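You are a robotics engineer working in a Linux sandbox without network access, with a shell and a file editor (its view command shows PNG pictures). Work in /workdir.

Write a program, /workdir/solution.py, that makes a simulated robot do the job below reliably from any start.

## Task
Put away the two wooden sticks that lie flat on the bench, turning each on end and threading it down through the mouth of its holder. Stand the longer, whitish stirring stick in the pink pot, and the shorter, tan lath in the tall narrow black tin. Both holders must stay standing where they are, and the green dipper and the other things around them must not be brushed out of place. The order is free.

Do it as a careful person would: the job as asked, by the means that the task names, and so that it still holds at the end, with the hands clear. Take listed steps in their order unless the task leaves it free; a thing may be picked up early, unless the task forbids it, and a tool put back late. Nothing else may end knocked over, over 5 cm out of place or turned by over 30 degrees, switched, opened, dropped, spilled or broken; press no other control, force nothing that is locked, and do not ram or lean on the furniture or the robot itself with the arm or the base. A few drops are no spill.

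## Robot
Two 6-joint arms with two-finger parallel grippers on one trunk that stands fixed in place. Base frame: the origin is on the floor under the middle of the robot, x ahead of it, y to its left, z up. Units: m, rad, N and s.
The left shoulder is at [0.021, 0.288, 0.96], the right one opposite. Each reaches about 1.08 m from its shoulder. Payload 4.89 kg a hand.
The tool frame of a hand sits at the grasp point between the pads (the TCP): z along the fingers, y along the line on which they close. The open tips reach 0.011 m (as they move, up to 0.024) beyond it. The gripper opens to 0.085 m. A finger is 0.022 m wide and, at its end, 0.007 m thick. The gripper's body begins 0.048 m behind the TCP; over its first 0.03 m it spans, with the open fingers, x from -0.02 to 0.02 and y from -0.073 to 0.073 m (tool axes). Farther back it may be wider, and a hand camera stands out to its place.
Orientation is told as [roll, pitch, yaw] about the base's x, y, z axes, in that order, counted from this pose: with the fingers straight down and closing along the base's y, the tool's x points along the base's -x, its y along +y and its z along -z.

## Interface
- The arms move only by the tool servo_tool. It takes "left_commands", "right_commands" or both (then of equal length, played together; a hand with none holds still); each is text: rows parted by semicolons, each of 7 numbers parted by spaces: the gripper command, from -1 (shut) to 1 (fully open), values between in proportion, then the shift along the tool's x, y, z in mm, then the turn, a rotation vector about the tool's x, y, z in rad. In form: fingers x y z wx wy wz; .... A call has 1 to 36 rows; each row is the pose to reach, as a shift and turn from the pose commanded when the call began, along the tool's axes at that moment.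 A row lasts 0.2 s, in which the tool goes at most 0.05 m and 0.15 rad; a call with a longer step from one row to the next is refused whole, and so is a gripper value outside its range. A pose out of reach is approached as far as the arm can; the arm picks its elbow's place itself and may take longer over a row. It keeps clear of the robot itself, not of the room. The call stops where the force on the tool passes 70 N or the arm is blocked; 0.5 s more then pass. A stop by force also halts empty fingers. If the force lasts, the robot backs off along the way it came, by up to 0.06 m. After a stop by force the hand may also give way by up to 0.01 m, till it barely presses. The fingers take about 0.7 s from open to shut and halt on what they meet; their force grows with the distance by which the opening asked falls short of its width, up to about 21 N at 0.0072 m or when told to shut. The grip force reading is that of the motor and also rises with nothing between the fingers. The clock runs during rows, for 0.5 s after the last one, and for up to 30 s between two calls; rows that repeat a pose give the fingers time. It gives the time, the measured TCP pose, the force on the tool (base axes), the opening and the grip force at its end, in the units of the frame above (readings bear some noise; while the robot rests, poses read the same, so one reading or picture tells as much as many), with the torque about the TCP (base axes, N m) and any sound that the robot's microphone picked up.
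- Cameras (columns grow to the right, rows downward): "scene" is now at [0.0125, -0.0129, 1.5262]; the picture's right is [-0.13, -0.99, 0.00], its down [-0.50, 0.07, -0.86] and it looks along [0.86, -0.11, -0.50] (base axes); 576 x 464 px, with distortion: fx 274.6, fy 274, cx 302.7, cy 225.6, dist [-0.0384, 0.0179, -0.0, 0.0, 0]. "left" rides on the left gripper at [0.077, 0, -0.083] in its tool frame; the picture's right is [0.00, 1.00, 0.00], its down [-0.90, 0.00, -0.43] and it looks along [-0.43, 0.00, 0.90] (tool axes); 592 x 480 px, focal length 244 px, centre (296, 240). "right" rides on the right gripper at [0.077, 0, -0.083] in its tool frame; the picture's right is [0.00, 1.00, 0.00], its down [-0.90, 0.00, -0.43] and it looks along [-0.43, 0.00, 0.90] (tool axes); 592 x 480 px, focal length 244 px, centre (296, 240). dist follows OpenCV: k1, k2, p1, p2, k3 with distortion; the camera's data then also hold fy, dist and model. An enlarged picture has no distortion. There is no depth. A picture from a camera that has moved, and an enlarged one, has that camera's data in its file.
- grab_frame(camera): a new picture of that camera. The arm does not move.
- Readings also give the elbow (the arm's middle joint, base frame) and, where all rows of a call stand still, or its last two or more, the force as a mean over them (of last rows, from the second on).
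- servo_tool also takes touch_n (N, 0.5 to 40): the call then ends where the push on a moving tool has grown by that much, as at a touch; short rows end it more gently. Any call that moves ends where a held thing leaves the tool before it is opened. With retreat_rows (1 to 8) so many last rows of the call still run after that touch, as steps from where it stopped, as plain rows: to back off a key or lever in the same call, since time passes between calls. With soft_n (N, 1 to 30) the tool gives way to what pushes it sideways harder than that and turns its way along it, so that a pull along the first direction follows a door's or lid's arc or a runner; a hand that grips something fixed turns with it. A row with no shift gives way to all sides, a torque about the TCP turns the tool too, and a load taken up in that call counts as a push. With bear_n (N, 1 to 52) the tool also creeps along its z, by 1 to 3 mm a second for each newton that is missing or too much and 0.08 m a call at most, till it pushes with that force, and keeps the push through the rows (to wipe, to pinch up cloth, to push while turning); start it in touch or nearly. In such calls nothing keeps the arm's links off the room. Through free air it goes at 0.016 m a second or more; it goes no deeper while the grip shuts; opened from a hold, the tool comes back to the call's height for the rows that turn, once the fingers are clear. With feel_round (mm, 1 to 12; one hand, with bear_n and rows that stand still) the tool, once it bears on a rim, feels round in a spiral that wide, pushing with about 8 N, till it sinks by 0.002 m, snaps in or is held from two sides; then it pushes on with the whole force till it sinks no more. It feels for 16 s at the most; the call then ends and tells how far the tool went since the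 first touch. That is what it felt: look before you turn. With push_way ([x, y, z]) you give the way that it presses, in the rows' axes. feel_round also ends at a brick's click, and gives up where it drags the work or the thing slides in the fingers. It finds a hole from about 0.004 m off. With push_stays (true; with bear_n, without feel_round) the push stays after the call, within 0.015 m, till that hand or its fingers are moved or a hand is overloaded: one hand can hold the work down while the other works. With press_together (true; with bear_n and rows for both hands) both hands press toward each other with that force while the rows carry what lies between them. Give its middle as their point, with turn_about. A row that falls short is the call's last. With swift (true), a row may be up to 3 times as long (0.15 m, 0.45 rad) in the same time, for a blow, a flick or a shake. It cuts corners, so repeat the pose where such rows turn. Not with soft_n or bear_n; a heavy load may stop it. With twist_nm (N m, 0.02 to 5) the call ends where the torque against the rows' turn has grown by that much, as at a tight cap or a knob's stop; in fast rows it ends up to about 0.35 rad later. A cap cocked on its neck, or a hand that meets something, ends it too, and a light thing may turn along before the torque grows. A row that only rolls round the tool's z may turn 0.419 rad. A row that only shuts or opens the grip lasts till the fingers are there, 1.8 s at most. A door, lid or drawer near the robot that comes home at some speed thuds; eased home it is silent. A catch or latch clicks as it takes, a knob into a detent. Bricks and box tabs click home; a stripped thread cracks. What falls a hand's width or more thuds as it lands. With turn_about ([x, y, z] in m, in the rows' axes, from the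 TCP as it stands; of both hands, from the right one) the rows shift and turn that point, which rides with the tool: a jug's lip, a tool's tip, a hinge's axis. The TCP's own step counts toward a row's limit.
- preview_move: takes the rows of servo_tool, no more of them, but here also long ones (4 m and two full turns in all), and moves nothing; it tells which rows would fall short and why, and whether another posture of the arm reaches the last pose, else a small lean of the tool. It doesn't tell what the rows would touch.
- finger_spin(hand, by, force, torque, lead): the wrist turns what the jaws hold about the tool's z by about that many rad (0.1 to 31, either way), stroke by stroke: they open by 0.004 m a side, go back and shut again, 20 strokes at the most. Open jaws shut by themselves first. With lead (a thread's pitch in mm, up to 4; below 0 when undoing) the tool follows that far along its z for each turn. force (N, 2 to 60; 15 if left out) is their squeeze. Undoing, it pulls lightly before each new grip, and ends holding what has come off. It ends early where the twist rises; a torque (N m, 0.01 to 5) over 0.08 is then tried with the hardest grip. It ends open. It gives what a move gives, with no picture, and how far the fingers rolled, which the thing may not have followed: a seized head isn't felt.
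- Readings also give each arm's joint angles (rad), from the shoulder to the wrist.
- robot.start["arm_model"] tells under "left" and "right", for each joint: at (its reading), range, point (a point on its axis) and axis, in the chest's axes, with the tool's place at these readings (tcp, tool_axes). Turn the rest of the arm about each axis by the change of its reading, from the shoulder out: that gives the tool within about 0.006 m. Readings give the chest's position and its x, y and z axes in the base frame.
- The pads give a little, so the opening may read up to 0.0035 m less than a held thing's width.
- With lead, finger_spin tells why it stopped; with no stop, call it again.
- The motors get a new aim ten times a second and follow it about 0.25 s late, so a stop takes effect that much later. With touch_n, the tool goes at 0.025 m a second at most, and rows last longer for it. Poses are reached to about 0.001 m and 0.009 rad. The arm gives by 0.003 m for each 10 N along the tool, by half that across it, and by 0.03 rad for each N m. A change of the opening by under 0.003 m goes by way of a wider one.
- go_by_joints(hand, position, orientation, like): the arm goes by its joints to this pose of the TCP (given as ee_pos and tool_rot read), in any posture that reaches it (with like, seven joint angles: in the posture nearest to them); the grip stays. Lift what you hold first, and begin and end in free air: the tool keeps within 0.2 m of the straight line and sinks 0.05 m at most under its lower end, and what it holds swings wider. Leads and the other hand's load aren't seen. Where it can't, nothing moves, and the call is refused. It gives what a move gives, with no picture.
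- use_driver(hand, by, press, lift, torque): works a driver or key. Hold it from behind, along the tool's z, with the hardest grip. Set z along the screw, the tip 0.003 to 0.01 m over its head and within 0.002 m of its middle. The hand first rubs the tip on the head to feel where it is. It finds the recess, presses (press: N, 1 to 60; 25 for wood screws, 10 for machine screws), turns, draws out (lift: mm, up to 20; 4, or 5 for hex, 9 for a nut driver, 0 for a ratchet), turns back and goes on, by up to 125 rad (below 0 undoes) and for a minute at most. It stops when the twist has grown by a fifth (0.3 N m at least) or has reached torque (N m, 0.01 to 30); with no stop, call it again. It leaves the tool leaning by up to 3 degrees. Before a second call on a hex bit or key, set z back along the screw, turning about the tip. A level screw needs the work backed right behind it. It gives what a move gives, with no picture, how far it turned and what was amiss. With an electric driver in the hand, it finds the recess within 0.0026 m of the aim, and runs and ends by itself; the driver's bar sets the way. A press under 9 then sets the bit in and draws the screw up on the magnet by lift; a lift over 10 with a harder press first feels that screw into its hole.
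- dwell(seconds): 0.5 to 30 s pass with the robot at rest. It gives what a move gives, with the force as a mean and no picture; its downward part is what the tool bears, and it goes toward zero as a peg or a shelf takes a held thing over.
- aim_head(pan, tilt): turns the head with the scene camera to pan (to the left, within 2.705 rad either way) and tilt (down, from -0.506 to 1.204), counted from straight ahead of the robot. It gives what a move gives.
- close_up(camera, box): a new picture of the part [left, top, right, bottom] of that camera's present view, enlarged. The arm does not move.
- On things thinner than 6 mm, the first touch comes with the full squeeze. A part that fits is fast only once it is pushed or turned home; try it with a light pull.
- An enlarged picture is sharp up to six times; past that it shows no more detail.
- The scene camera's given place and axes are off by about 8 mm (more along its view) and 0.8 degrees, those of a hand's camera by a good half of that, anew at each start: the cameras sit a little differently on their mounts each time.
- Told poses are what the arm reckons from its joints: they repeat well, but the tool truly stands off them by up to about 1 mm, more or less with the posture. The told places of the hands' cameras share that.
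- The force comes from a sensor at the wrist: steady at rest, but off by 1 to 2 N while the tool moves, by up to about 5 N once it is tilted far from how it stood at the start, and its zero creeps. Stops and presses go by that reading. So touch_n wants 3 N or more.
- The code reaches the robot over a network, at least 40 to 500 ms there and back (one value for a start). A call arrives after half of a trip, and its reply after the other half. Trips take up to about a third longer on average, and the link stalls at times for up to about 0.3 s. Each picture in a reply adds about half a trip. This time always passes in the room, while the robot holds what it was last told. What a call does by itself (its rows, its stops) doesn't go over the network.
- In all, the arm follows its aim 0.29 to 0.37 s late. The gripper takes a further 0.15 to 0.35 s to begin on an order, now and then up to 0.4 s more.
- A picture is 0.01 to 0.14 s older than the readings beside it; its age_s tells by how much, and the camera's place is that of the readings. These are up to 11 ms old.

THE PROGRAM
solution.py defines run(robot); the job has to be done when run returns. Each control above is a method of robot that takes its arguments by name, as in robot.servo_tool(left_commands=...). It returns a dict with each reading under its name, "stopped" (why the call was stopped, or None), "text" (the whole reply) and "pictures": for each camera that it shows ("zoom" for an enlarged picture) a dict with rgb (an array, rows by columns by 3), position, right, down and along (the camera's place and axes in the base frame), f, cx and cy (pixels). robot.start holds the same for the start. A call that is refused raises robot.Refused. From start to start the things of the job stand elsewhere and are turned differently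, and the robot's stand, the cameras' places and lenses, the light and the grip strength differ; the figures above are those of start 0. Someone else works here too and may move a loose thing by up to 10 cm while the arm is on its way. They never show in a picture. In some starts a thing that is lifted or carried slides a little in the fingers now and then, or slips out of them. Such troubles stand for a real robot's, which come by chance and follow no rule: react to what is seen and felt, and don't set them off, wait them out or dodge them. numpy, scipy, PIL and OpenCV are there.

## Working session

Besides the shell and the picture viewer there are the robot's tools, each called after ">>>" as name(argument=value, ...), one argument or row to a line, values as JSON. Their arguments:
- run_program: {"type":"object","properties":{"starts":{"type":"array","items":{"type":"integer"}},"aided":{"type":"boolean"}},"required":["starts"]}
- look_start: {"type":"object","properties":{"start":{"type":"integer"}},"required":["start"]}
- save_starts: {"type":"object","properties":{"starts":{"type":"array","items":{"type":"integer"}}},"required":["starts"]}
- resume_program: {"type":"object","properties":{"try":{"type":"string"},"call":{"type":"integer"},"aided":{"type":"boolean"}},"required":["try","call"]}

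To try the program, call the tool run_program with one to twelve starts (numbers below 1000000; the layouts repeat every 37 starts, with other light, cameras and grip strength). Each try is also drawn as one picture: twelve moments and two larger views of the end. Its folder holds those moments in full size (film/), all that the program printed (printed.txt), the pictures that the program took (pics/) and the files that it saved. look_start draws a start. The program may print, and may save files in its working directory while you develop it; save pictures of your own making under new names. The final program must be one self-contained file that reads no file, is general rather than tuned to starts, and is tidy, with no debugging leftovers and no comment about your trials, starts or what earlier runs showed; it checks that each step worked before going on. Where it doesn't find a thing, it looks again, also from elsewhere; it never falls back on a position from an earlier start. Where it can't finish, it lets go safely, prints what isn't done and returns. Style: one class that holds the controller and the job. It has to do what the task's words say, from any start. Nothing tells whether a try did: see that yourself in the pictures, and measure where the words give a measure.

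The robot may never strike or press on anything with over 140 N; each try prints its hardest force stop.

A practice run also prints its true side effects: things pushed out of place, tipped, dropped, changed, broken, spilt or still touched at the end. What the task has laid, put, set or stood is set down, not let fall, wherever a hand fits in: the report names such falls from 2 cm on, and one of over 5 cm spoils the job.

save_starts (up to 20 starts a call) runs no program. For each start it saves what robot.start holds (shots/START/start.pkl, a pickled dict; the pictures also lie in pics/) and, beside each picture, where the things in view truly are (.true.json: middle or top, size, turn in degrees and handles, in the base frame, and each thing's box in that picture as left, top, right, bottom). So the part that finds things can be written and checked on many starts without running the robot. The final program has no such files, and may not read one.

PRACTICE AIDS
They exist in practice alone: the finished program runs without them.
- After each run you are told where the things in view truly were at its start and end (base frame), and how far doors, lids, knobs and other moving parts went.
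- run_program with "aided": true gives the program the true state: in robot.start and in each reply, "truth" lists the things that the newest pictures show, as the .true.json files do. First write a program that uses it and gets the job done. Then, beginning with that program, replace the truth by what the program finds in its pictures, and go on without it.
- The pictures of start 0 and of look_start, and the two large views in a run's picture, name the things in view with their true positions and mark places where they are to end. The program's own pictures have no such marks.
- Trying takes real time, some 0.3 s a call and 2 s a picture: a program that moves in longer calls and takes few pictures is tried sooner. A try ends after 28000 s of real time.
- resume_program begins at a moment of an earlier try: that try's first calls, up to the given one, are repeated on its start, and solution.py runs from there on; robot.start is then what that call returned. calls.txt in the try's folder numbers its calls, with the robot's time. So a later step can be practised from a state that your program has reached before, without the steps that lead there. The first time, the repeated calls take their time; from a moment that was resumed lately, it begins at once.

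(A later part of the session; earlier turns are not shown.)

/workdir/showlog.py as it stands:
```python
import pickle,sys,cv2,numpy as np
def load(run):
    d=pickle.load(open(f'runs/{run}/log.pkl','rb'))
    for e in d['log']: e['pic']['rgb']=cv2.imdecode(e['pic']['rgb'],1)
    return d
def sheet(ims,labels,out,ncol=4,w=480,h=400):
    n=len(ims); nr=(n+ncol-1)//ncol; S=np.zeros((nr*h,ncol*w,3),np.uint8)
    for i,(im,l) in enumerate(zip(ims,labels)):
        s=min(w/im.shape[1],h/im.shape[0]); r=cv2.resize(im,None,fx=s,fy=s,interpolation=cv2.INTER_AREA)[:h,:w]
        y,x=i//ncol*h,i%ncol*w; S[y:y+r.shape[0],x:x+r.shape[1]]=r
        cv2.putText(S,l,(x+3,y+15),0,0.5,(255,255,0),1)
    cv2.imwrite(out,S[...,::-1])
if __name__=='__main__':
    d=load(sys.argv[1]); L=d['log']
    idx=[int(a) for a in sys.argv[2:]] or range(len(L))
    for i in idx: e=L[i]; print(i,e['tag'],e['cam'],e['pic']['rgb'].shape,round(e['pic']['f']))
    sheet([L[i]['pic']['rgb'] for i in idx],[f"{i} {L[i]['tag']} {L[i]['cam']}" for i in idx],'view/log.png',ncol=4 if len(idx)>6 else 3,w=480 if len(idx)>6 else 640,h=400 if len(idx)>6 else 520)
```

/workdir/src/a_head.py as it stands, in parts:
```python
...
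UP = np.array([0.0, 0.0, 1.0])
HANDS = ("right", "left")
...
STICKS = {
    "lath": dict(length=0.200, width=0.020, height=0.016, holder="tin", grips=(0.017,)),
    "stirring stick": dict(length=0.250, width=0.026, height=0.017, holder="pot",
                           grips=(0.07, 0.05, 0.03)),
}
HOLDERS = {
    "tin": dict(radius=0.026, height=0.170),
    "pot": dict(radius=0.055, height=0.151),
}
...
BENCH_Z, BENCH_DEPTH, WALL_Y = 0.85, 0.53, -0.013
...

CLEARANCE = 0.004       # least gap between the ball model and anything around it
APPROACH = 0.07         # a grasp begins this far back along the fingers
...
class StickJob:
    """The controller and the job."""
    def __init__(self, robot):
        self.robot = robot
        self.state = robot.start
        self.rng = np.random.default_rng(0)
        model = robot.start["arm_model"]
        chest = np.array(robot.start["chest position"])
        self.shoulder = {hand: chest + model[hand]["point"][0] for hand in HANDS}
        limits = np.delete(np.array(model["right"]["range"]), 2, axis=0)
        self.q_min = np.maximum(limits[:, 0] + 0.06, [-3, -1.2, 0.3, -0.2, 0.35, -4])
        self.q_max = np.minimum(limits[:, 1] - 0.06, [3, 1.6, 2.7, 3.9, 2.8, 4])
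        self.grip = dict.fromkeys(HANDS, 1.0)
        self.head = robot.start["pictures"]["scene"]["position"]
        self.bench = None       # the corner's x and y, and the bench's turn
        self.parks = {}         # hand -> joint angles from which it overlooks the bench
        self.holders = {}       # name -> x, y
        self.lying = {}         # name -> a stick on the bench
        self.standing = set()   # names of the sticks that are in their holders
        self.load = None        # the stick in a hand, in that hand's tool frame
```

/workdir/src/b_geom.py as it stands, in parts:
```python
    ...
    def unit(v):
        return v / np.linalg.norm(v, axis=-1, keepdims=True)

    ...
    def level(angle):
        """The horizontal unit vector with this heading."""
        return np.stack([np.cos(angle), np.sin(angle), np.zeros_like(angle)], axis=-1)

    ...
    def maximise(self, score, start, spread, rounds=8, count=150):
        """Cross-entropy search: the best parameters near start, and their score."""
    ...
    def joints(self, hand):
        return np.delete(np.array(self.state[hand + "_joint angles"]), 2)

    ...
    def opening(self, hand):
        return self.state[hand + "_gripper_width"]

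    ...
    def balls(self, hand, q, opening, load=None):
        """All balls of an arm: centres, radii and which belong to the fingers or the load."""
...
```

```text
                                                                                                                                                                                                                                                                                                                                                                                                                                                                                                                                                                                                                                                                                                                                                                                                                                                                                                                                                                                                                                                                                                                                                                                                                                                                                                                                                                                                                                                                                                                                                            
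SUM ['moved at at 34.2 [ 0.865 -0.585  0.858] '] [(90, [0.854, 1.054]), (116, [0.854, 1.086])]

start 579: the program ran to its end; ended at 194 s after 106 calls; force stops 0; side effects: none; picture: runs/009_start579/film.png
truly, at the start (base frame, m): stirring stick middle [0.785, -0.23, 0.858], turned 85.0 degrees; pink pot top [0.746, 0.169, 0.854], turned -174.0 degrees; wooden lath middle [0.9, -0.48, 0.858], turned -99.0 degrees; dark tin top [0.714, 0.011, 0.854], turned -159.0 degrees; green dipper middle [0.952, -0.028, 1.014], turned 122.0 degrees; pink pot middle [0.746, 0.169, 0.925], turned -174.0 degrees; tall tin middle [0.714, 0.011, 0.935], turned -159.0 degrees; ladle middle [0.731, 0.432, 0.973], turned 99.0 degrees
truly, at the end (base frame, m): stirring stick middle [0.751, 0.17, 0.979], turned -175.0 degrees; wooden lath middle [0.72, 0.014, 0.954], turned 36.0 degrees; dark tin top [0.714, 0.011, 0.854], turned -159.0 degrees; green dipper middle [0.952, -0.028, 1.014], turned 122.0 degrees; grey rag middle [0.949, -0.213, 1.017], turned -120.0 degrees; ladle middle [0.731, 0.432, 0.973], turned 99.0 degrees; pink pot middle [0.746, 0.169, 0.925], turned -174.0 degrees
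.90708395e-04  4.65273736e-04]
shut 153.2 w 0.026 centre err (tool) [-0.0006 -0.      0.0016] tilt 0 yaw 85.0 z [0.85, 0.867] None
lift 154.9 w 0.026 centre err (tool) [-0.0002  0.0002  0.0005] tilt 0 yaw 85.0 z [0.889, 0.906] None
hover 165.3 w 0.026 centre err (tool) [ 0.0019 -0.0005  0.0031] tilt 91 yaw -12.0 z [1.029, 1.279] None
in 169.8 w 0.026 centre err (tool) [ 0.0018 -0.0004  0.003 ] tilt 91 yaw -12.0 z [0.979, 1.23] None
low 175.7 w 0.026 centre err (tool) [ 0.0026 -0.0004  0.0021] tilt 91 yaw -12.0 z [0.866, 1.117] None
floor 178.2 w 0.026 centre err (tool) [0.0023 0.0003 0.0031] tilt 92 yaw 8.0 z [0.854, 1.104] stopped in row 9 (right hand): the force on the tool changed by as much as was asked; the commanded pose now lies on the row's line, as far along as the tool got
 floor at [ 1.e-04 -1.e-04  2.e-03]
open 179.7 w 0.056 centre err (tool) [0.0023 0.0002 0.0101] tilt 88 yaw -180.0 z [0.854, 1.104] None
                                                                                                                                                                                                                                                                                                                                                                                                                                                                                                                                                                                                                                                                                                                                                                                                                                                                                                                                                                                                                                                                                                                                                                                                                                                                                                                                                                                                                                                                                                                             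                               
SUM ['empty', 'empty'] [(90, [0.854, 1.054]), (90, [0.854, 1.104])]

start 617: the program ran to its end; ended at 151 s after 80 calls; force stops 0; side effects: lath on the floor; picture: runs/009_start617/film.png
truly, at the start (base frame, m): stirring stick middle [0.819, -0.128, 0.858], turned -87.0 degrees; pink pot top [0.743, 0.183, 0.854], turned 8.0 degrees; wooden lath middle [0.942, -0.474, 0.858], turned -22.0 degrees; dark tin top [0.747, 0.037, 0.854], turned 137.0 degrees; green dipper middle [0.952, -0.028, 1.014], turned 122.0 degrees; pink pot middle [0.743, 0.183, 0.925], turned 8.0 degrees; tall tin middle [0.747, 0.037, 0.935], turned 137.0 degrees; ladle middle [0.731, 0.432, 0.973], turned 99.0 degrees; slurry basin middle [0.783, 0.497, 0.959], turned -90.0 degrees; rusty corner iron middle [1.008, 0.005, 1.016], turned -78.0 degrees; grey bottle middle [1.024, 0.247, 1.008], turned -176.0 degrees; grey rag middle [0.949, -0.213, 1.017], turned -120.0 degrees
truly, at the end (base frame, m): stirring stick middle [0.75, 0.184, 0.979], turned 15.0 degrees; wooden lath middle [0.732, -0.131, 0.008], turned -150.0 degrees; dark tin top [0.747, 0.037, 0.854], turned 137.0 degrees; green dipper middle [0.952, -0.028, 1.014], turned 122.0 degrees; grey rag middle [0.949, -0.213, 1.017], turned -120.0 degrees; ladle middle [0.731, 0.432, 0.973], turned 99.0 degrees; pink pot middle [0.743, 0.183, 0.925], turned 7.0 degrees
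52519e-04  1.25920446e-04  6.52737361e-05]
shut 108.7 w 0.0259 centre err (tool) [-0.0002 -0.0004 -0.0006] tilt 0 yaw -105.0 z [0.85, 0.867] None
lift 110.5 w 0.0259 centre err (tool) [ 0.0006 -0.0004  0.0001] tilt 0 yaw -105.0 z [0.89, 0.907] None
hover 120.6 w 0.0259 centre err (tool) [0.0047 0.0015 0.0015] tilt 92 yaw -166.0 z [1.026, 1.277] None
in 125.4 w 0.0259 centre err (tool) [0.0053 0.0015 0.0017] tilt 92 yaw -178.0 z [0.977, 1.228] None
low 131.4 w 0.0259 centre err (tool) [0.0056 0.001  0.0013] tilt 92 yaw -166.0 z [0.864, 1.115] None
floor 133.8 w 0.0259 centre err (tool) [0.0053 0.0009 0.0014] tilt 93 yaw -171.0 z [0.854, 1.104] stopped in row 8 (right hand): the force on the tool changed by as much as was asked; the commanded pose now lies on the row's line, as far along as the tool got
 floor at [-0.0004  0.0007  0.0045]
open 135.4 w 0.056 centre err (tool) [0.0053 0.0014 0.0098] tilt 89 yaw 10.0 z [0.854, 1.104] None
                                                                                                                                                                                                                                                                                                                                                                                                                                                                                                                                                                                                                                                                                                                                                                                                                                                                                                                                                                                                                                                                                                                                                                                                                                                                                                                                                                                                                                                                                                            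                                                
SUM [] [(180, [0.0, 0.016]), (90, [0.854, 1.104])]
```

```bash
cd /workdir && for s in 617 275 313 389; do echo "== $s"; grep -v '^ *$' runs/009_start$s/printed.txt | grep -E "^(grasp|drag|lift|hover|SETB|ODD|shut)" | sed -e 's/centre err (tool)//' -e 's/; the commanded.*//' -e 's/stopped in//' -e 's/(right hand): the held thing left the tool/LEFT/'| cut -c1-130; done
```

```text
== 617
grasp lath right [ 0.017  0.52   1.    -0.     0.   ] 0.019
shut 36.8 w 0.02  [ 0.0006 -0.001  -0.0003] tilt 0 yaw -22.0 z [0.85, 0.866] None
lift 38.9 w 0.02  [ 0.     -0.0011  0.0001] tilt 0 yaw -22.0 z [0.89, 0.907] None
hover 49.8 w 0.02  [-0.0028  0.0012  0.0116] tilt 98 yaw 31.0 z [1.047, 1.247] None
drag left 0.075 [-0.09986295 -0.0052336   0.        ] [ 0.009 -1.     0.74   0.   ]
grasp stirring stick right [ 0.07  0.   -1.   -0.    0.  ] 0.026
shut 108.7 w 0.0259  [-0.0002 -0.0004 -0.0006] tilt 0 yaw -105.0 z [0.85, 0.867] None
lift 110.5 w 0.0259  [ 0.0006 -0.0004  0.0001] tilt 0 yaw -105.0 z [0.89, 0.907] None
hover 120.6 w 0.0259  [0.0047 0.0015 0.0015] tilt 92 yaw -166.0 z [1.026, 1.277] None
== 275
grasp lath right [ 0.017  0.    -1.     0.07   0.   ] 0.018
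SETBACK moved at at 27.4 [ 0.85  -0.395  0.858] [ 0.873 -0.302  0.858]
grasp lath right [ 0.017  0.     1.    -0.     0.   ] 0.026
shut 47.6 w 0.0201  [-0.0007  0.0008 -0.0002] tilt 0 yaw 97.0 z [0.85, 0.866] None
lift 49.5 w 0.0205  [-0.0053 -0.0006  0.034 ] tilt 3 yaw 98.0 z [0.85, 0.877] None
hover 51.4 w 0.0  [-0.0053  0.0003  0.0401] tilt 0 yaw 98.0 z [0.85, 0.866]  row 1 LEFT
SETBACK the right arm was  row 1 LEFT
grasp lath right [ 0.017  0.     1.    -0.     0.   ] 0.021
shut 71.3 w 0.0201  [ 0.0006 -0.0006 -0.0001] tilt 0 yaw 98.0 z [0.85, 0.866] None
lift 72.9 w 0.0  [-0.0023 -0.0012  0.04  ] tilt 0 yaw 97.0 z [0.85, 0.866] None
SETBACK empty
grasp lath right [ 0.017  0.     1.    -0.     0.   ] 0.02
shut 93.0 w 0.0201  [ 0.0003 -0.0003  0.0001] tilt 0 yaw 97.0 z [0.85, 0.866] None
lift 94.7 w 0.0  [-0.0016 -0.0002  0.039 ] tilt 0 yaw 98.0 z [0.85, 0.866] None
SETBACK empty
grasp lath right [ 0.017  0.     1.    -0.     0.   ] 0.018
shut 114.6 w 0.0201  [ 0.0004  0.0007 -0.0001] tilt 0 yaw 98.0 z [0.85, 0.866] None
lift 116.2 w 0.0  [-0.0015 -0.0005  0.0395] tilt 0 yaw 98.0 z [0.85, 0.866] None
SETBACK empty
grasp lath right [0.017 0.    1.    0.07  0.   ] 0.019
shut 136.9 w 0.0201  [ 0.0004  0.0001 -0.0005] tilt 5 yaw 98.0 z [0.85, 0.868] None
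lift 138.6 w 0.0201  [ 0.0004 -0.0001 -0.0003] tilt 5 yaw 98.0 z [0.889, 0.907] None
hover 149.9 w 0.0201  [0.0018 0.0001 0.0051] tilt 93 yaw 71.0 z [1.048, 1.249] None
grasp stirring stick right [ 0.07  0.    1.   -0.    0.  ] 0.026
shut 183.9 w 0.0261  [-0.      0.0009  0.0006] tilt 0 yaw -92.0 z [0.85, 0.867] None
lift 185.6 w 0.0261  [-0.      0.0008  0.0007] tilt 0 yaw -92.0 z [0.89, 0.907] None
hover 190.1 w 0.0  [0.0536 0.0913 0.1175] tilt 0 yaw -100.0 z [0.85, 0.867]  row 15 LEFT
SETBACK the right arm was  row 15 LEFT
== 313
grasp lath right [ 0.017  0.    -1.    -0.     0.   ] 0.026
shut 31.0 w 0.02  [-0.0009 -0.0005  0.0003] tilt 0 yaw 129.0 z [0.85, 0.866] None
lift 33.0 w 0.02  [-0.0004 -0.0005  0.0008] tilt 0 yaw 129.0 z [0.89, 0.907] None
hover 44.7 w 0.02  [0.0033 0.0001 0.0034] tilt 93 yaw 163.0 z [1.046, 1.247] None
grasp stirring stick right [ 0.07  0.   -1.   -0.    0.  ] 0.026
shut 84.5 w 0.026  [ 0.     -0.0001 -0.0004] tilt 0 yaw 139.0 z [0.85, 0.867] None
lift 86.8 w 0.0  [-0.0003 -0.0006  0.04  ] tilt 0 yaw 139.0 z [0.85, 0.867]  row 5 LEFT
SETBACK empty
grasp stirring stick right [ 0.07  0.   -1.   -0.    0.  ] 0.026
shut 115.8 w 0.026  [ 0.0001 -0.0006  0.0001] tilt 0 yaw 139.0 z [0.85, 0.867] None
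lift 117.8 w 0.026  [-0.     -0.0002 -0.0008] tilt 0 yaw 139.0 z [0.89, 0.907] None
hover 123.8 w 0.0  [0.1045 0.0945 0.1674] tilt 90 yaw 88.0 z [0.85, 0.876]  row 22 LEFT
SETBACK the right arm was  row 22 LEFT
grasp stirring stick right [ 0.07  0.52  1.   -0.14 -0.12] 0.009
shut 142.8 w 0.0167  [ 0.0001 -0.0009 -0.0014] tilt 82 yaw 82.0 z [0.85, 0.878] None
lift 144.6 w 0.0  [-0.0217 -0.0077  0.0328] tilt 90 yaw 80.0 z [0.85, 0.876] None
SETBACK empty
grasp stirring stick right [ 0.03  0.26  1.   -0.14  0.  ] 0.016
shut 168.0 w 0.0167  [ 0.0005 -0.0003 -0.001 ] tilt 82 yaw 80.0 z [0.85, 0.878] None
lift 169.8 w 0.0167  [ 0.0006 -0.0003 -0.0013] tilt 82 yaw 80.0 z [0.889, 0.918] None
hover 180.4 w 0.0167  [-0.0008  0.0001  0.0113] tilt 90 yaw 36.0 z [1.028, 1.279] None
== 389
grasp lath right [ 0.017  0.     1.    -0.21  -0.12 ] 0.022
shut 38.3 w 0.0213  [-0.0001 -0.0003 -0.0002] tilt 1 yaw -18.0 z [0.85, 0.866] None
lift 40.4 w 0.0213  [ 0.0002 -0.0001 -0.0002] tilt 2 yaw -18.0 z [0.89, 0.907] None
hover 54.5 w 0.0205  [-0.0004  0.0002  0.0012] tilt 90 yaw -48.0 z [1.05, 1.25] None
grasp stirring stick right [ 0.07  0.    1.   -0.    0.  ] 0.026
shut 97.8 w 0.026  [ 0.0003  0.     -0.0008] tilt 0 yaw -68.0 z [0.85, 0.868] None
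lift 99.9 w 0.026  [ 0.0005 -0.0001 -0.0008] tilt 0 yaw -68.0 z [0.89, 0.908] None
hover 104.2 w 0.0  [-0.02    0.0251  0.0946] tilt 0 yaw -75.0 z [0.85, 0.867]  row 12 LEFT
SETBACK the right arm was  row 12 LEFT
grasp stirring stick right [ 0.07  0.    1.   -0.    0.  ] 0.026
shut 125.6 w 0.026  [0.0003 0.0001 0.0002] tilt 0 yaw -75.0 z [0.85, 0.867] None
lift 127.7 w 0.026  [ 0.0001 -0.0006  0.0053] tilt 5 yaw -75.0 z [0.875, 0.912] None
hover 132.8 w 0.0  [0.0327 0.0862 0.1596] tilt 180 yaw -56.0 z [0.85, 0.867]  row 15 LEFT
SETBACK the right arm was  row 15 LEFT
ODD {'name': 'stirring stick', 'centre': [0.793, -0.112, 0.858], 'size': [0.25, 0.026, 0.017], 'yaw': -56.0, 'tilt': 180, 'foot_to
```

View /workdir/runs/009_start617/film.png

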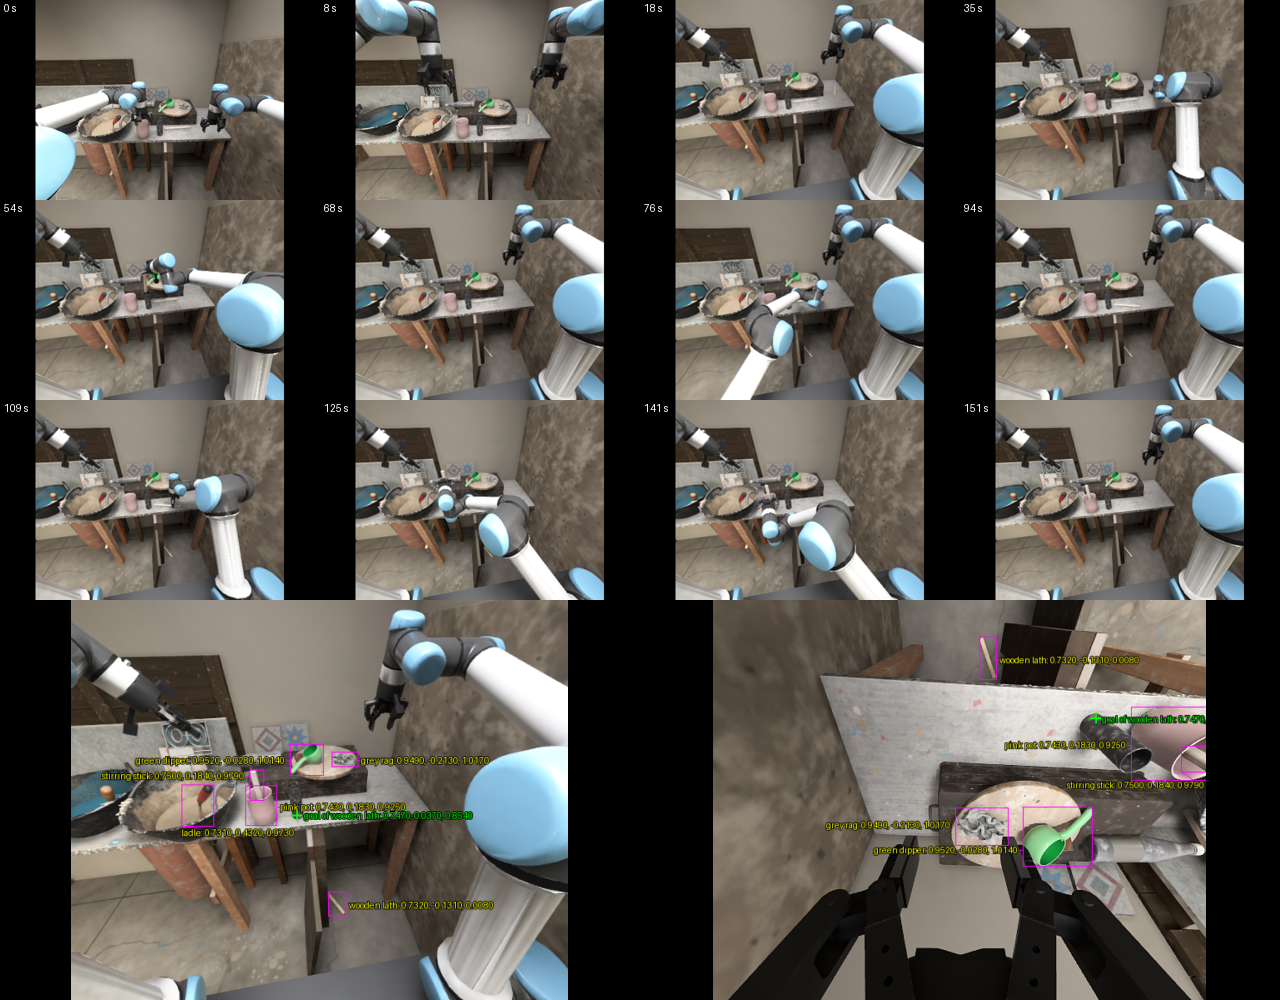

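```bash
cd /workdir && grep -v '^ *$' runs/009_start617/printed.txt | sed -n 5,13p | sed -e 's/centre err (tool)//' -e 's/; the commanded.*//' | cut -c1-200
```

```text
hover 49.8 w 0.02  [-0.0028  0.0012  0.0116] tilt 98 yaw 31.0 z [1.047, 1.247] None
LARGE SLIP
in 54.0 w 0.02  [-0.0028  0.0013  0.0113] tilt 98 yaw 31.0 z [1.018, 1.218] stopped in row 8 (right hand): the force on the tool changed by as much as was asked
low 55.8 w 0.02  [-0.0036  0.0013  0.0121] tilt 98 yaw 31.0 z [1.018, 1.218] stopped in row 3 (right hand): the force on the tool changed by as much as was asked
floor 57.2 w 0.02  [-0.0034  0.0019  0.0118] tilt 98 yaw 31.0 z [1.018, 1.218] stopped in row 4 (right hand): the force on the tool changed by as much as was asked
 floor at [ 0.     -0.0005  0.1666]
open 58.6 w 0.0496  [ 0.2825 -0.1152  0.002 ] tilt 157 yaw -68.0 z [0.86, 0.891] None
drag left 0.075 [-0.09986295 -0.0052336   0.        ] [ 0.009 -1.     0.74   0.   ]
 down stopped in row 6 (left hand): the force on the tool changed by as much as was asked
```

```bash
cd /workdir && cat > src/e_see.py <<'E'

    # ------------------------------------------------------------------ pictures

    def mount(self, camera):
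        """The pose of what carries a camera: its hand, or the base for the head."""
        return self.pose(camera) if camera in HANDS else (np.zeros(3), np.eye(3))

    def pinhole(self, camera, picture):
        """A picture's camera as it is told, in the frame of its mount."""
        position, rotation = self.mount(camera)
        axes = np.column_stack([picture[name] for name in ("right", "down", "along")])
        return SimpleNamespace(camera=camera, mount=(position, rotation), f=picture["f"],
                               told=((picture["position"] - position) @ rotation, rotation.T @ axes),
                               centre=np.array([picture["cx"], picture["cy"]]),
                               size=np.array(picture["rgb"].shape[1::-1]))

    def place(self, view):
        """Set a view's eye and axes, corrected for how its camera sits on the mount."""
        (position, rotation), error = view.mount, self.errors[view.camera]
        view.eye = position + rotation @ (view.told[0] + error[:3])
        view.axes = rotation @ self.turn(error[3:]) @ view.told[1]
        return view

    @staticmethod
    def project(view, points):
        """Pixels and depths of points."""
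        seen = (np.asarray(points) - view.eye) @ view.axes
        depth = np.maximum(seen[..., 2:], 0.02)
        return view.centre + view.f * seen[..., :2] / depth, depth

    def look(self, camera, points=None, margin=0.03):
        """A new view from a camera, enlarged to the points if there are any."""
        lens = self.lenses[camera]
        low, high = np.zeros(2), lens.size
        if points is not None:
            lens.mount = self.mount(camera)
            pixels, depth = self.project(self.place(lens), points)
            low = np.clip((pixels - margin * lens.f / depth).min(0), 0, lens.size - 80)
            high = np.clip((pixels + margin * lens.f / depth).max(0), low + 80, lens.size)
        reply = self.robot.close_up(camera=camera, box=[int(v) for v in (*low, *high)])
        return self.develop(camera, reply["pictures"]["zoom"])

    def develop(self, camera, picture):
        """A view with its map of edges: their strength and doubled direction at each pixel."""
        view = self.place(self.pinhole(camera, picture))
        view.colour = cv2.GaussianBlur(np.log(picture["rgb"] + np.float32(30)), (0, 0), 0.9)
        gx, gy = (cv2.Sobel(view.colour, -1, dx, 1 - dx, scale=0.125) for dx in (1, 0))
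        xx, yy, xy = (gx * gx).sum(2), (gy * gy).sum(2), (gx * gy).sum(2)
        energy = (xx + yy) / 2 + cv2.GaussianBlur(xx + yy, (0, 0), 3) + FAINT_EDGE ** 2
        view.edges = np.dstack([(xx - yy) / energy, 2 * xy / energy, np.ones_like(energy)])
        view.blurred = {}
        return view

    def hide(self, view, centres, radii):
        """Blank out the part of a view that these balls cover."""
        sides = np.array(list(itertools.product((-1, 0, 1), repeat=3)))
        sides = self.unit(sides[sides.any(1)])
        for centre, radius in zip(centres, radii):
            if (centre - view.eye) @ view.axes[:, 2] > radius / 2:
                pixels = self.project(view, centre + radius * sides)[0]
                hull = cv2.convexHull(np.clip(pixels, -3000, 3000).astype(np.int32))
                cv2.fillConvexPoly(view.edges, hull, (0, 0, 0))
        view.blurred = {}

    def hide_arms(self, view):
        for hand in HANDS:
            centres, radii, _ = self.balls(hand, self.joints(hand), self.opening(hand))
            apart = np.linalg.norm(centres - view.eye, axis=1) > radii + 0.03
            self.hide(view, centres[apart], radii[apart])
        return view

    # ------------------------------------------------------------------ matching

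    @staticmethod
    def sample(image, pixels):
        return cv2.remap(image, pixels.astype(np.float32), None, cv2.INTER_LINEAR)

    def agreement(self, view, outline, blur=0.0):
        """How well outlines lie on the view's edges, and the share of them that is in view.

        An outline is a row of points, tangents and weights; blur widens the edges by about
        that many metres.
        """
        points, tangents, weights = outline
        seen = (points - view.eye).astype(np.float32) @ view.axes.astype(np.float32)
        along = tangents.astype(np.float32) @ view.axes.astype(np.float32)
        depth = np.maximum(seen[..., 2:], 0.02)
        flat = seen[..., :2] / depth
        du, dv = np.moveaxis(along[..., :2] - flat * along[..., 2:], -1, 0)
        sigma = round(blur * view.f / np.median(depth[::37]))
        if sigma not in view.blurred:
            view.blurred[sigma] = view.edges.copy()
            if sigma:
                view.blurred[sigma][..., :2] = (cv2.GaussianBlur(view.edges[..., :2], (0, 0), sigma)
                                                * np.hypot(1, sigma / 1.5))
        c, s, shown = np.moveaxis(self.sample(view.blurred[sigma], view.centre + view.f * flat), -1, 0)
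        response = (c * (dv * dv - du * du) - 2 * s * du * dv) / (du * du + dv * dv + 1e-9)
        total = np.maximum(weights, 0).sum(-1) + 1e-9
        return (weights * response).sum(-1) / total, (np.maximum(weights, 0) * shown).sum(-1) / total

    def score(self, views, model, poses, blur=0.0):
        """The agreement of a model in each of the poses, summed over the views."""
        return np.concatenate([sum(self.agreement(view, model(part, view), blur)[0] for view in views)
                               for part in np.array_split(poses, len(poses) // 4000 + 1)])

    def polish(self, views, model, pose, steps, blur):
        """The best pose within a step or so, matched ever more sharply; and its score."""
        for share in (0.5, 0):
            pose, value = self.maximise(lambda poses: self.score(views, model, poses, share * blur),
                                        pose, np.array(steps) * (0.25 + share), 5, 64)
        return pose, value

    def search(self, views, model, grid, steps, blur, keep=5):
        """The best distinct poses of a model, starting from a grid: (pose, score), best first."""
        values, found = self.score(views, model, grid, blur), []
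        for _ in range(keep):
            start = grid[np.argmax(values)]
            values[(np.abs(grid - start) < 2.5 * np.array(steps)).all(1)] = -np.inf
            found.append(self.polish(views, model, start, steps, blur))
        return sorted(found, key=lambda item: -item[1])

    @staticmethod
    def lattice(low, high, steps):
        spans = [np.arange(a, b + 1e-9, step) for a, b, step in zip(low, high, steps)]
        return np.stack(np.meshgrid(*spans, indexing="ij"), axis=-1).reshape(-1, len(spans))

    # ------------------------------------------------------------------ outlines

    @staticmethod
    def box_outline(centres, rotations, size, eye):
        """The silhouettes of sticks. Edges that run on past the ends count against them."""
        half = np.array(size) / 2
        seen = np.einsum("mi,mij->mj", eye - centres, rotations)
        facing = np.where(np.abs(seen) > half, np.sign(seen), 0)
        past = 1 + np.array([0.01, 0.02]) / half[0]
        lengthwise = np.r_[np.linspace(-0.94, 0.94, 16), past, -past], np.r_[[1] * 16, [-1] * 4]
        crosswise = np.array([-0.4, 0.4]), np.array([1.3, 1.3])
        points, tangents, weights = [], [], []
        for axis, (places, worth) in enumerate((lengthwise, crosswise, crosswise)):
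            b, c = (axis + 1) % 3, (axis + 2) % 3
            for side in (1, -1):
                corner = np.zeros_like(centres)
                corner[:, b] = np.where(facing[:, c] != 0, side * facing[:, c], facing[:, b])
                corner[:, c] = np.where(facing[:, b] != 0, -side * facing[:, b], facing[:, c])
                corner[:, b] += (facing[:, b] == 0) * (facing[:, c] == 0) * side
                line = np.eye(3)[axis]
                points.append((corner[:, None] + places[:, None] * line) * half)
                tangents.append(np.broadcast_to(line, points[-1].shape))
                weights.append((facing[:, [b, c]].any(1))[:, None] * worth)
        turn = np.swapaxes(rotations, 1, 2)
        return (centres[:, None] + np.hstack(points) @ turn, np.hstack(tangents) @ turn,
                np.hstack(weights))

    def lying_outline(self, size):
        """The model of a stick flat on the bench; its pose is x, y and heading."""
        def model(poses, view):
            centres = np.c_[poses[:, :2], np.full(len(poses), BENCH_Z + size[2] / 2)]
            return self.box_outline(centres, self.axes(self.level(poses[:, 2]), UP), size, view.eye)
        return model

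    def holder_outline(self, name):
        """The model of a standing holder, its rim and its sides; its pose is x and y."""
        z, r = np.array(HOLDERS[name]["profile"]).T
        heights = np.linspace(z[0], z[-1], 18)[1:-1]
        radii = np.interp(heights, z, r)
        slopes = (np.interp(heights + 0.003, z, r) - np.interp(heights - 0.003, z, r)) / 0.006
        ring = np.linspace(-np.pi, np.pi, 24, endpoint=False)
        front = np.linspace(-1.1, 1.1, 9)

        def model(poses, view):
            base = np.c_[poses, np.full(len(poses), BENCH_Z)][:, None]
            eye = view.eye - base
            facing = np.arctan2(eye[..., 1], eye[..., 0])
            cosine = (radii + slopes * (eye[..., 2] - heights)) / np.hypot(eye[..., 0], eye[..., 1])
            parts = []
            for side in (1, -1):
                out = self.level(facing + side * np.arccos(np.clip(cosine, -1, 1)))
                parts.append((out * radii[:, None] + UP * heights[:, None],
                              out * slopes[:, None] + UP, np.abs(cosine) < 1))
            for angles, end in ((facing + ring, -1), (facing + front, 0)):
                parts.append((self.level(angles) * r[end] + UP * z[end],
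                              self.level(angles + np.pi / 2), np.ones_like(angles)))
            points, tangents, weights = (np.hstack(part) for part in zip(*parts))
            return base + points, tangents, weights
        return model
E
python3 - <<'E'
s=open('/workdir/src/a_head.py').read()
s=s.replace('''"tin": dict(radius=0.026, height=0.170),
    "pot": dict(radius=0.055, height=0.151),''','''"tin": dict(radius=0.026, height=0.170, profile=((0, 0.026), (0.17, 0.026))),
    "pot": dict(radius=0.055, height=0.151,
                profile=((0, 0.036), (0.03, 0.052), (0.07, 0.055), (0.11, 0.052), (0.14, 0.048), (0.151, 0.05))),''')
s=s.replace("CLEARANCE = 0.004 ","FAINT_EDGE = 0.015     # gradient of log brightness per pixel at which an edge counts half\nCLEARANCE = 0.004 ")
s=s.replace("        self.bench = None ","        self.lenses = {camera: self.pinhole(camera, picture)\n                       for camera, picture in robot.start[\"pictures\"].items()}\n        self.errors = {camera: np.zeros(6) for camera in self.lenses}\n        self.bench = None ")
open('/workdir/src/a_head.py','w').write(s)
E
cat > rp.py <<'E'
import pickle,numpy as np,types,time,sys,glob,cv2
from showlog import sheet
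np.set_printoptions(precision=4,suppress=True,linewidth=200)
import os
exec(''.join(open('/workdir/src/'+f).read() for f in sorted(os.listdir('/workdir/src')) if f[0]<'x'))
TN={'lath':'wooden lath','stirring stick':'stirring stick','tin':'tall tin','pot':'pink pot'}
RUNS=sorted(r[5:] for r in glob.glob('runs/0*') if os.path.exists(r+'/log.pkl') and int(r[5:8])<=10)
def load(run):
    d=pickle.load(open(f'runs/{run}/log.pkl','rb'))
    st=dict(d['start']); st['pictures']={c:{**p,'rgb':np.zeros(p['rgb'],np.uint8)} for c,p in d['cams'].items()}
    j=StickJob(types.SimpleNamespace(start=st)); j.bench=d['bench'].copy(); j.truebench=d['bench'].copy()
    return j,d['log']
def pic(e): return {**e['pic'],'rgb':cv2.imdecode(e['pic']['rgb'],1)}
def view(j,e,hide=True):
    j.state=e['state']; p=pic(e); v=j.develop(e['cam'],p); v.rgb=p['rgb']
    return j.hide_arms(v) if hide else v
def draw(j,v,outs,im=None,scale=1):
    if im is None:
        im=(v.rgb*(0.6+0.4*v.edges[...,2:])).astype(np.uint8)
        if scale!=1: im=cv2.resize(im,None,fx=scale,fy=scale,interpolation=cv2.INTER_CUBIC)
    for (P,T,W) in outs:
        px=(j.project(v,P[0])[0]+0.5)*scale-0.5
        for p,w in zip(px,np.broadcast_to(W,P.shape[:2])[0]):
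            if w!=0 and np.abs(p).max()<5000: cv2.circle(im,tuple(int(round(c*16)) for c in p),16,(255,0,0) if w>0 else (0,0,255),-1,cv2.LINE_AA,4)
    return im
def tstick(e,n):
    t=e['truth'][TN[n]]; sp=STICKS[n]
    size=(sp['length'],sp['width'],sp['height']) if t['foot_top_z'][1]-0.85<sp['height']+0.0025 else (sp['length'],sp['height'],sp['width'])
    return np.array([*t['centre'][:2],np.radians(t['yaw'])]),size
def thold(e,n): return np.array(e['truth'][TN[n]]['centre'][:2])
E
cat > t1.py <<'E'
from rp import *
j,L=load(RUNS[0]); ims=[]
for e in [e for e in L if e['tag']=='survey'][:3]:
    v=view(j,e); outs=[j.lying_outline(tstick(e,n)[1])(tstick(e,n)[0][None],v) for n in STICKS]+[j.holder_outline(n)(thold(e,n)[None],v) for n in HOLDERS]
    ims.append(draw(j,v,outs))
for e in [e for e in L if e['tag']=='survey'][:3]:
    v=view(j,e); m=np.hypot(v.edges[...,0],v.edges[...,1]); ims.append(np.dstack([np.clip(m*200,0,255).astype(np.uint8)]*3))
sheet(ims,['']*6,'view/log.png',3,592,480)
E
python3 t1.py
```

```text
(no output)
```

View /workdir/view/log.png

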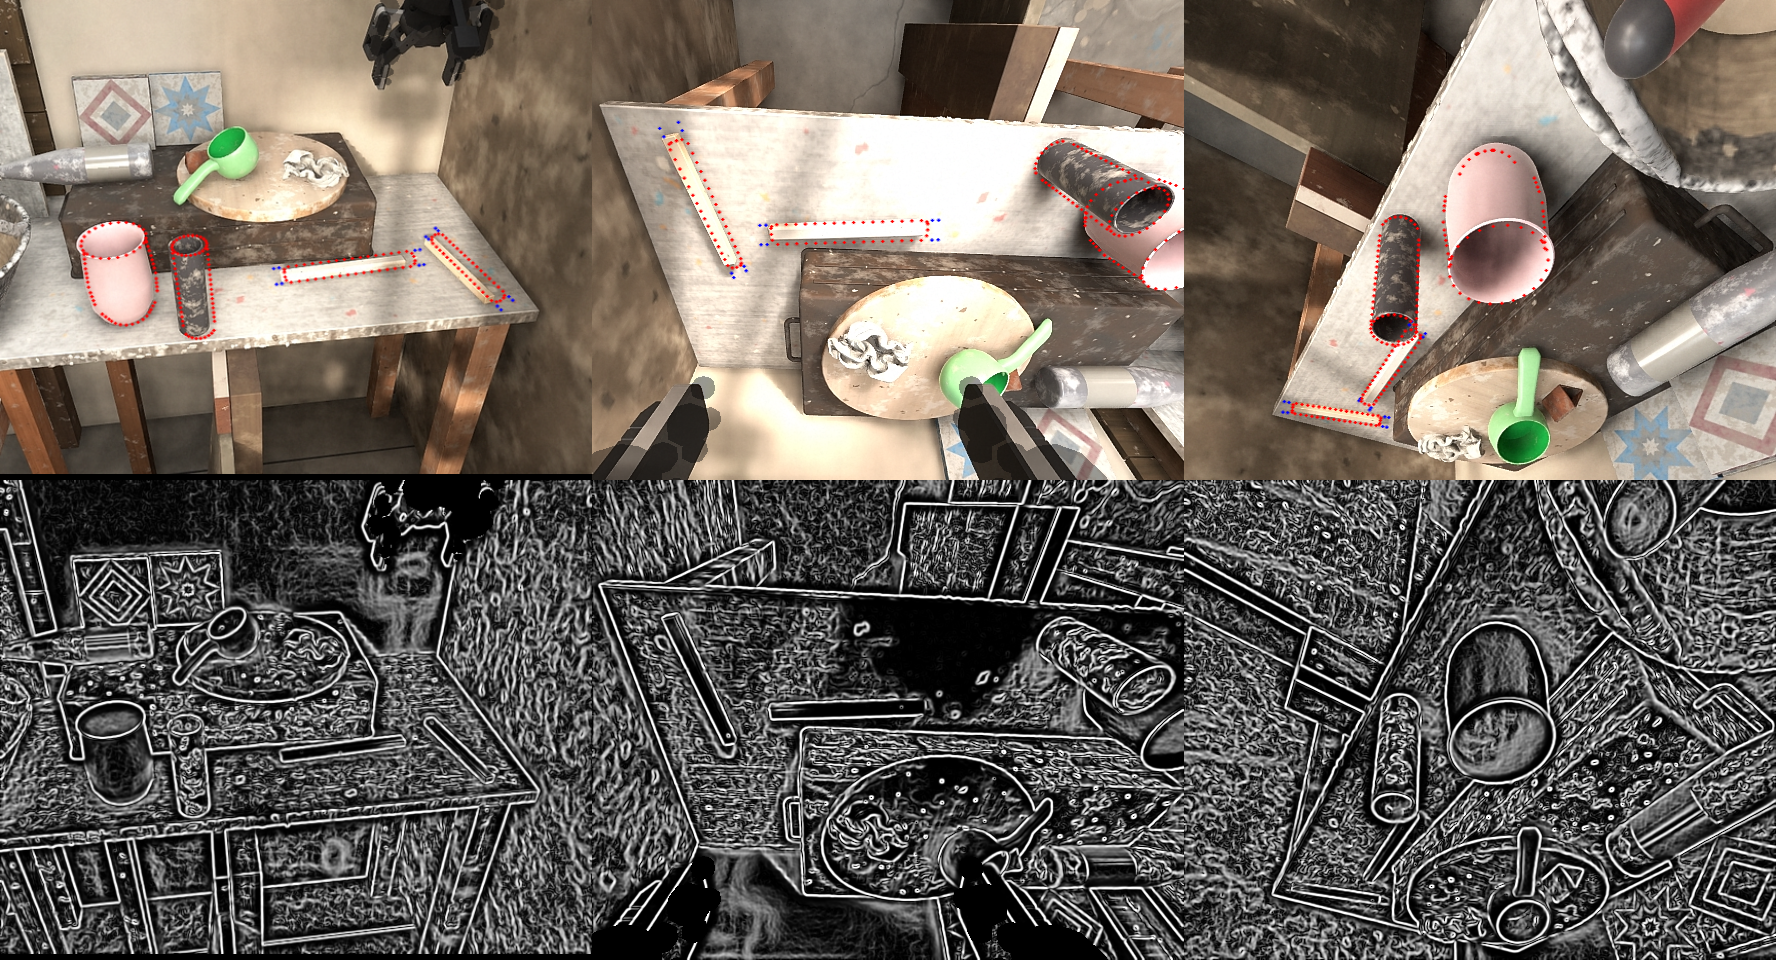

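```bash
cd /workdir && python3 - <<'E'
s=open('src/e_see.py').read()
a=s.index('    def place(self, view):'); b=s.index('    @staticmethod\n    def project')
s=s[:a]+'''    def place(self, view, error=None):
        """Set a view's eye and axes, corrected for how its camera sits on the mount."""
        position, rotation = view.mount
        error = self.errors[view.camera] if error is None else error
        view.eye = position + (view.told[0] + error[..., :3]) @ rotation.T
        view.axes = rotation @ self.turn(error[..., 3:]) @ view.told[1]
        return view

'''+s[b:]
s=s.replace("seen = (points - view.eye).astype","seen = (points - view.eye[..., None, :]).astype")
s=s.replace('''    @staticmethod
    def box_outline''','''    def line_outline(self, lines, spacing):
        """Points and tangents along straight lines."""
        rows = [np.linspace(a, b, int(np.linalg.norm(b - a) / spacing) + 2) for a, b in np.array(lines)]
        return np.vstack(rows), np.vstack([self.unit(np.gradient(row, axis=0)) for row in rows])

    @staticmethod
    def box_outline''')
s+='''
    def calibrate(self, camera, sights, blurs):
        """Find how a camera sits on its mount, from (view, outline) pairs of known things."""
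        spread = np.repeat(MOUNT_ERRORS["hand" if camera in HANDS else "head"], 3)
        for blur, width in zip(blurs, (1.2, 0.6, 0.3)):
            def score(errors):
                return (sum(self.agreement(self.place(view, errors), outline, blur)[0]
                            for view, outline in sights) - 0.004 * ((errors / spread) ** 2).sum(1))
            self.errors[camera], value = self.maximise(score, self.errors[camera], width * spread, 10, 200)
        for view, _ in sights:
            self.place(view)
        return value
'''
s=s.replace("sigma = round(blur * view.f / np.median(depth[::37]))","sigma = round(blur * view.f / np.median(depth[::37]))")
open('src/e_see.py','w').write(s)
s=open('src/a_head.py').read()
s=s.replace("FAINT_EDGE = 0.015 ",'MOUNT_ERRORS = {"head": (0.006, 0.009), "hand": (0.003, 0.005)}\nFAINT_EDGE = 0.02 ')
open('src/a_head.py','w').write(s)
E
cat > t2.py <<'E'
from rp import *
def pads(yi=0.0442,yo=0.0502,z0=-0.0265,z1=0.009,x=0.011,yp=0.0426,zt=0.011,xb=-0.011):
    L=[]
    for s in (1,-1):
        L+=[((x,s*yi,z0+0.003),(x,s*yi,z1-0.002)),((x,s*yo,z0+0.003),(x,s*yo,z1-0.002)),((x-0.003,s*yp,zt),(xb+0.003,s*yp,zt)),((xb,s*yp,z0+0.003),(xb,s*yp,z1-0.002)),((x-0.003,s*yp,z0),(xb+0.003,s*yp,z0))]
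    return L
ims=[]
for r in RUNS[2:4]:
    j,L=load(r)
    for e in [e for e in L if e['tag']=='fingers'][:1]:
        v=view(j,e,False); P,T=j.line_outline(pads(),0.003); p,R=j.pose(e['cam'])
        v.rgb=(255*(v.rgb/255.)**0.6).astype(np.uint8)
        im=draw(j,v,[((p+P@R.T)[None],(T@R.T)[None],np.ones((1,len(P))))],scale=2)
        ims+=[im[250:800,:420],im[250:800,-420:]]
sheet(ims,['']*6,'view/log.png',4,420,550)
E
python3 t2.py
```

```text
(no output)
```

View /workdir/view/log.png

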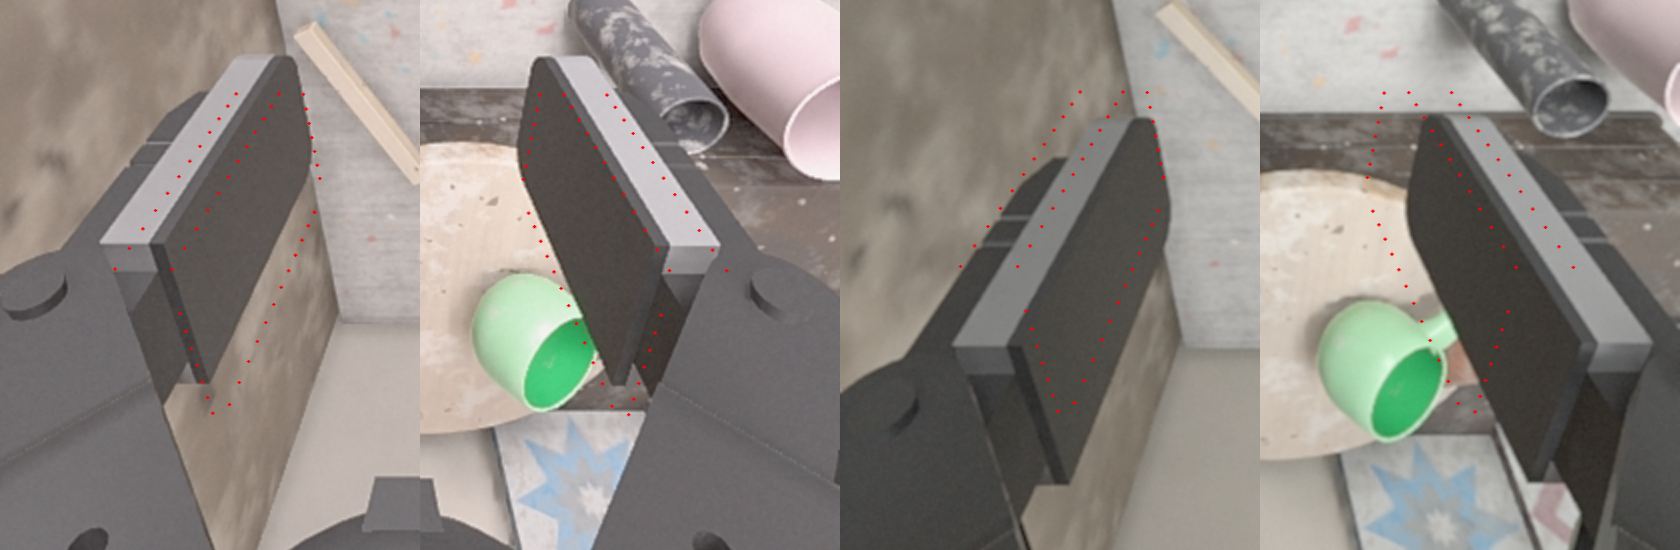

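```bash
cd /workdir && python3 - <<'E'
s=open('src/e_see.py').read()
a=s.index('    def score(self, views'); b=s.index('    @staticmethod\n    def lattice')
s=s[:a]+'''    def matcher(self, views, model):
        """The score of a model's poses: its agreement, summed over the views."""
        return lambda poses, blur=0.0: sum(self.agreement(view, model(poses, view), blur)[0]
                                           for view in views)

    def polish(self, score, pose, steps, blur):
        """The best pose within a step or so, matched ever more sharply; and its score."""
        for share, width in ((0.5, 0.7), (0.2, 0.3), (0, 0.15)):
            pose, value = self.maximise(lambda poses: score(poses, share * blur), pose,
                                        width * np.array(steps), len(pose) + 1, 20 * len(pose) + 4)
        return pose, value

    def search(self, score, grid, steps, blur, keep=4):
        """The best distinct poses, starting from a grid: (pose, score), the best first."""
        values = np.concatenate([score(part, blur)
                                 for part in np.array_split(grid, len(grid) // 4000 + 1)])
        found = []
        for _ in range(keep):
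            start = grid[np.argmax(values)]
            values[(np.abs(grid - start) < 1.5 * np.array(steps)).all(1)] = -np.inf
            found.append(self.polish(score, start, steps, blur))
        return sorted(found, key=lambda item: -item[1])

'''+s[b:]
a=s.index('    def calibrate(')
s=s[:a]+'''    def calibrate(self, camera, sights, blur):
        """Find how a camera sits on its mount, from (view, outline) pairs of known things."""
        spread = np.repeat(MOUNT_ERRORS["hand" if camera in HANDS else "head"], 3)

        def score(errors, blur):
            return (sum(self.agreement(self.place(view, errors), outline, blur)[0]
                        for view, outline in sights) - 0.004 * ((errors / spread) ** 2).sum(1))

        grid = self.errors[camera] + spread * self.rng.normal(size=(4000, 6))
        grid[0] = self.errors[camera]
        self.errors[camera], value = self.search(score, grid, 0.6 * spread, blur, 3)[0]
        for view, _ in sights:
            self.place(view)
        return value
'''
open('src/e_see.py','w').write(s)
E
cat > fitpads.py <<'E'
from rp import *
names='yi yo z0 z1 x yp zt xb zr'.split()
P0=np.array([0.0442,0.0502,-0.0265,0.009,0.011,0.0426,0.011,-0.011,-0.0265])
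def pads(j,p):
    yi,yo,z0,z1,x,yp,zt,xb,zr=p; P=[];T=[]
    for s in (1,-1):
        for a,b,n in [((x,s*yi,-0.024),(x,s*yi,0.007),10),((x,s*yo,-0.024),(x,s*yo,0.007),10),((0.008,s*yp,zt),(-0.008,s*yp,zt),8),((xb,s*yp,-0.023),(xb,s*yp,0.007),10),((x,s*0.0455,z0),(x,s*0.049,z0),4)]:
            P.append(np.linspace(a,b,n)); T.append(np.tile(j.unit(np.subtract(b,a)),(n,1)))
    return np.vstack(P),np.vstack(T)
def out(j,v,p):
    P,T=pads(j,p); pos,R=v.mount; return (pos+P@R.T)[None],(T@R.T)[None],np.ones((1,len(P)))
V=[]
for r in RUNS:
    j,L=load(r)
    for e in L:
        if e['tag']=='fingers': v=view(j,e,False); del v.rgb,v.colour; V.append((j,v))
p=P0.copy()
for it in range(3):
    t0=time.time(); E=[];S=[]
    for j,v in V:
        j.errors[v.camera]=np.zeros(6); S.append(j.calibrate(v.camera,[(v,out(j,v,p))],0.0012)); E.append(j.errors[v.camera]); v.blurred={}
    E=np.array(E); print(it,'t',(time.time()-t0)/len(V),'score',np.sort(S)[:4],np.mean(S),'\n mean',E.mean(0)*1000,'std',E.std(0)*1000)
    for k in (0,1,2,6,7):
        ds=np.arange(-15,16)*0.0001; sc=[np.mean([j.agreement(v,out(j,v,p+np.eye(9)[k]*d))[0][0] for j,v in V]) for d in ds]
        p[k]+=ds[np.argmax(sc)]
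    print(dict(zip(names,p.round(4))))
E
python3 fitpads.py
```

```text
0 t 0.1296258156116192 score [0.6332 0.6774 0.6962 0.703 ] 0.7673680238582283 
 mean [-0.4359  0.5174  1.1986 -0.4503  2.668   0.1232] std [3.7583 2.3486 4.7038 4.01   2.3072 3.4419]
{'yi': np.float64(0.0442), 'yo': np.float64(0.0493), 'z0': np.float64(-0.0265), 'z1': np.float64(0.009), 'x': np.float64(0.011), 'yp': np.float64(0.0426), 'zt': np.float64(0.0108), 'xb': np.float64(-0.0107), 'zr': np.float64(-0.0265)}
1 t 0.13456207055311936 score [0.5424 0.9062 0.962  0.9671] 1.0495626252619081 
 mean [-0.2362  0.4522  1.1044 -0.3186  1.1398 -0.0699] std [3.7249 2.4207 4.5357 4.2218 2.5378 3.3546]
{'yi': np.float64(0.0442), 'yo': np.float64(0.0493), 'z0': np.float64(-0.0265), 'z1': np.float64(0.009), 'x': np.float64(0.011), 'yp': np.float64(0.0426), 'zt': np.float64(0.0107), 'xb': np.float64(-0.0106), 'zr': np.float64(-0.0265)}
2 t 0.1288169530721811 score [0.5376 0.9155 0.9756 0.9825] 1.053243672276834 
 mean [-0.1674  0.4426  1.099  -0.4232  0.511  -0.1058] std [3.721  2.4112 4.5472 4.0859 2.8041 3.5115]
{'yi': np.float64(0.0442), 'yo': np.float64(0.0493), 'z0': np.float64(-0.0265), 'z1': np.float64(0.009), 'x': np.float64(0.011), 'yp': np.float64(0.0426), 'zt': np.float64(0.0106), 'xb': np.float64(-0.0106), 'zr': np.float64(-0.0265)}
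```

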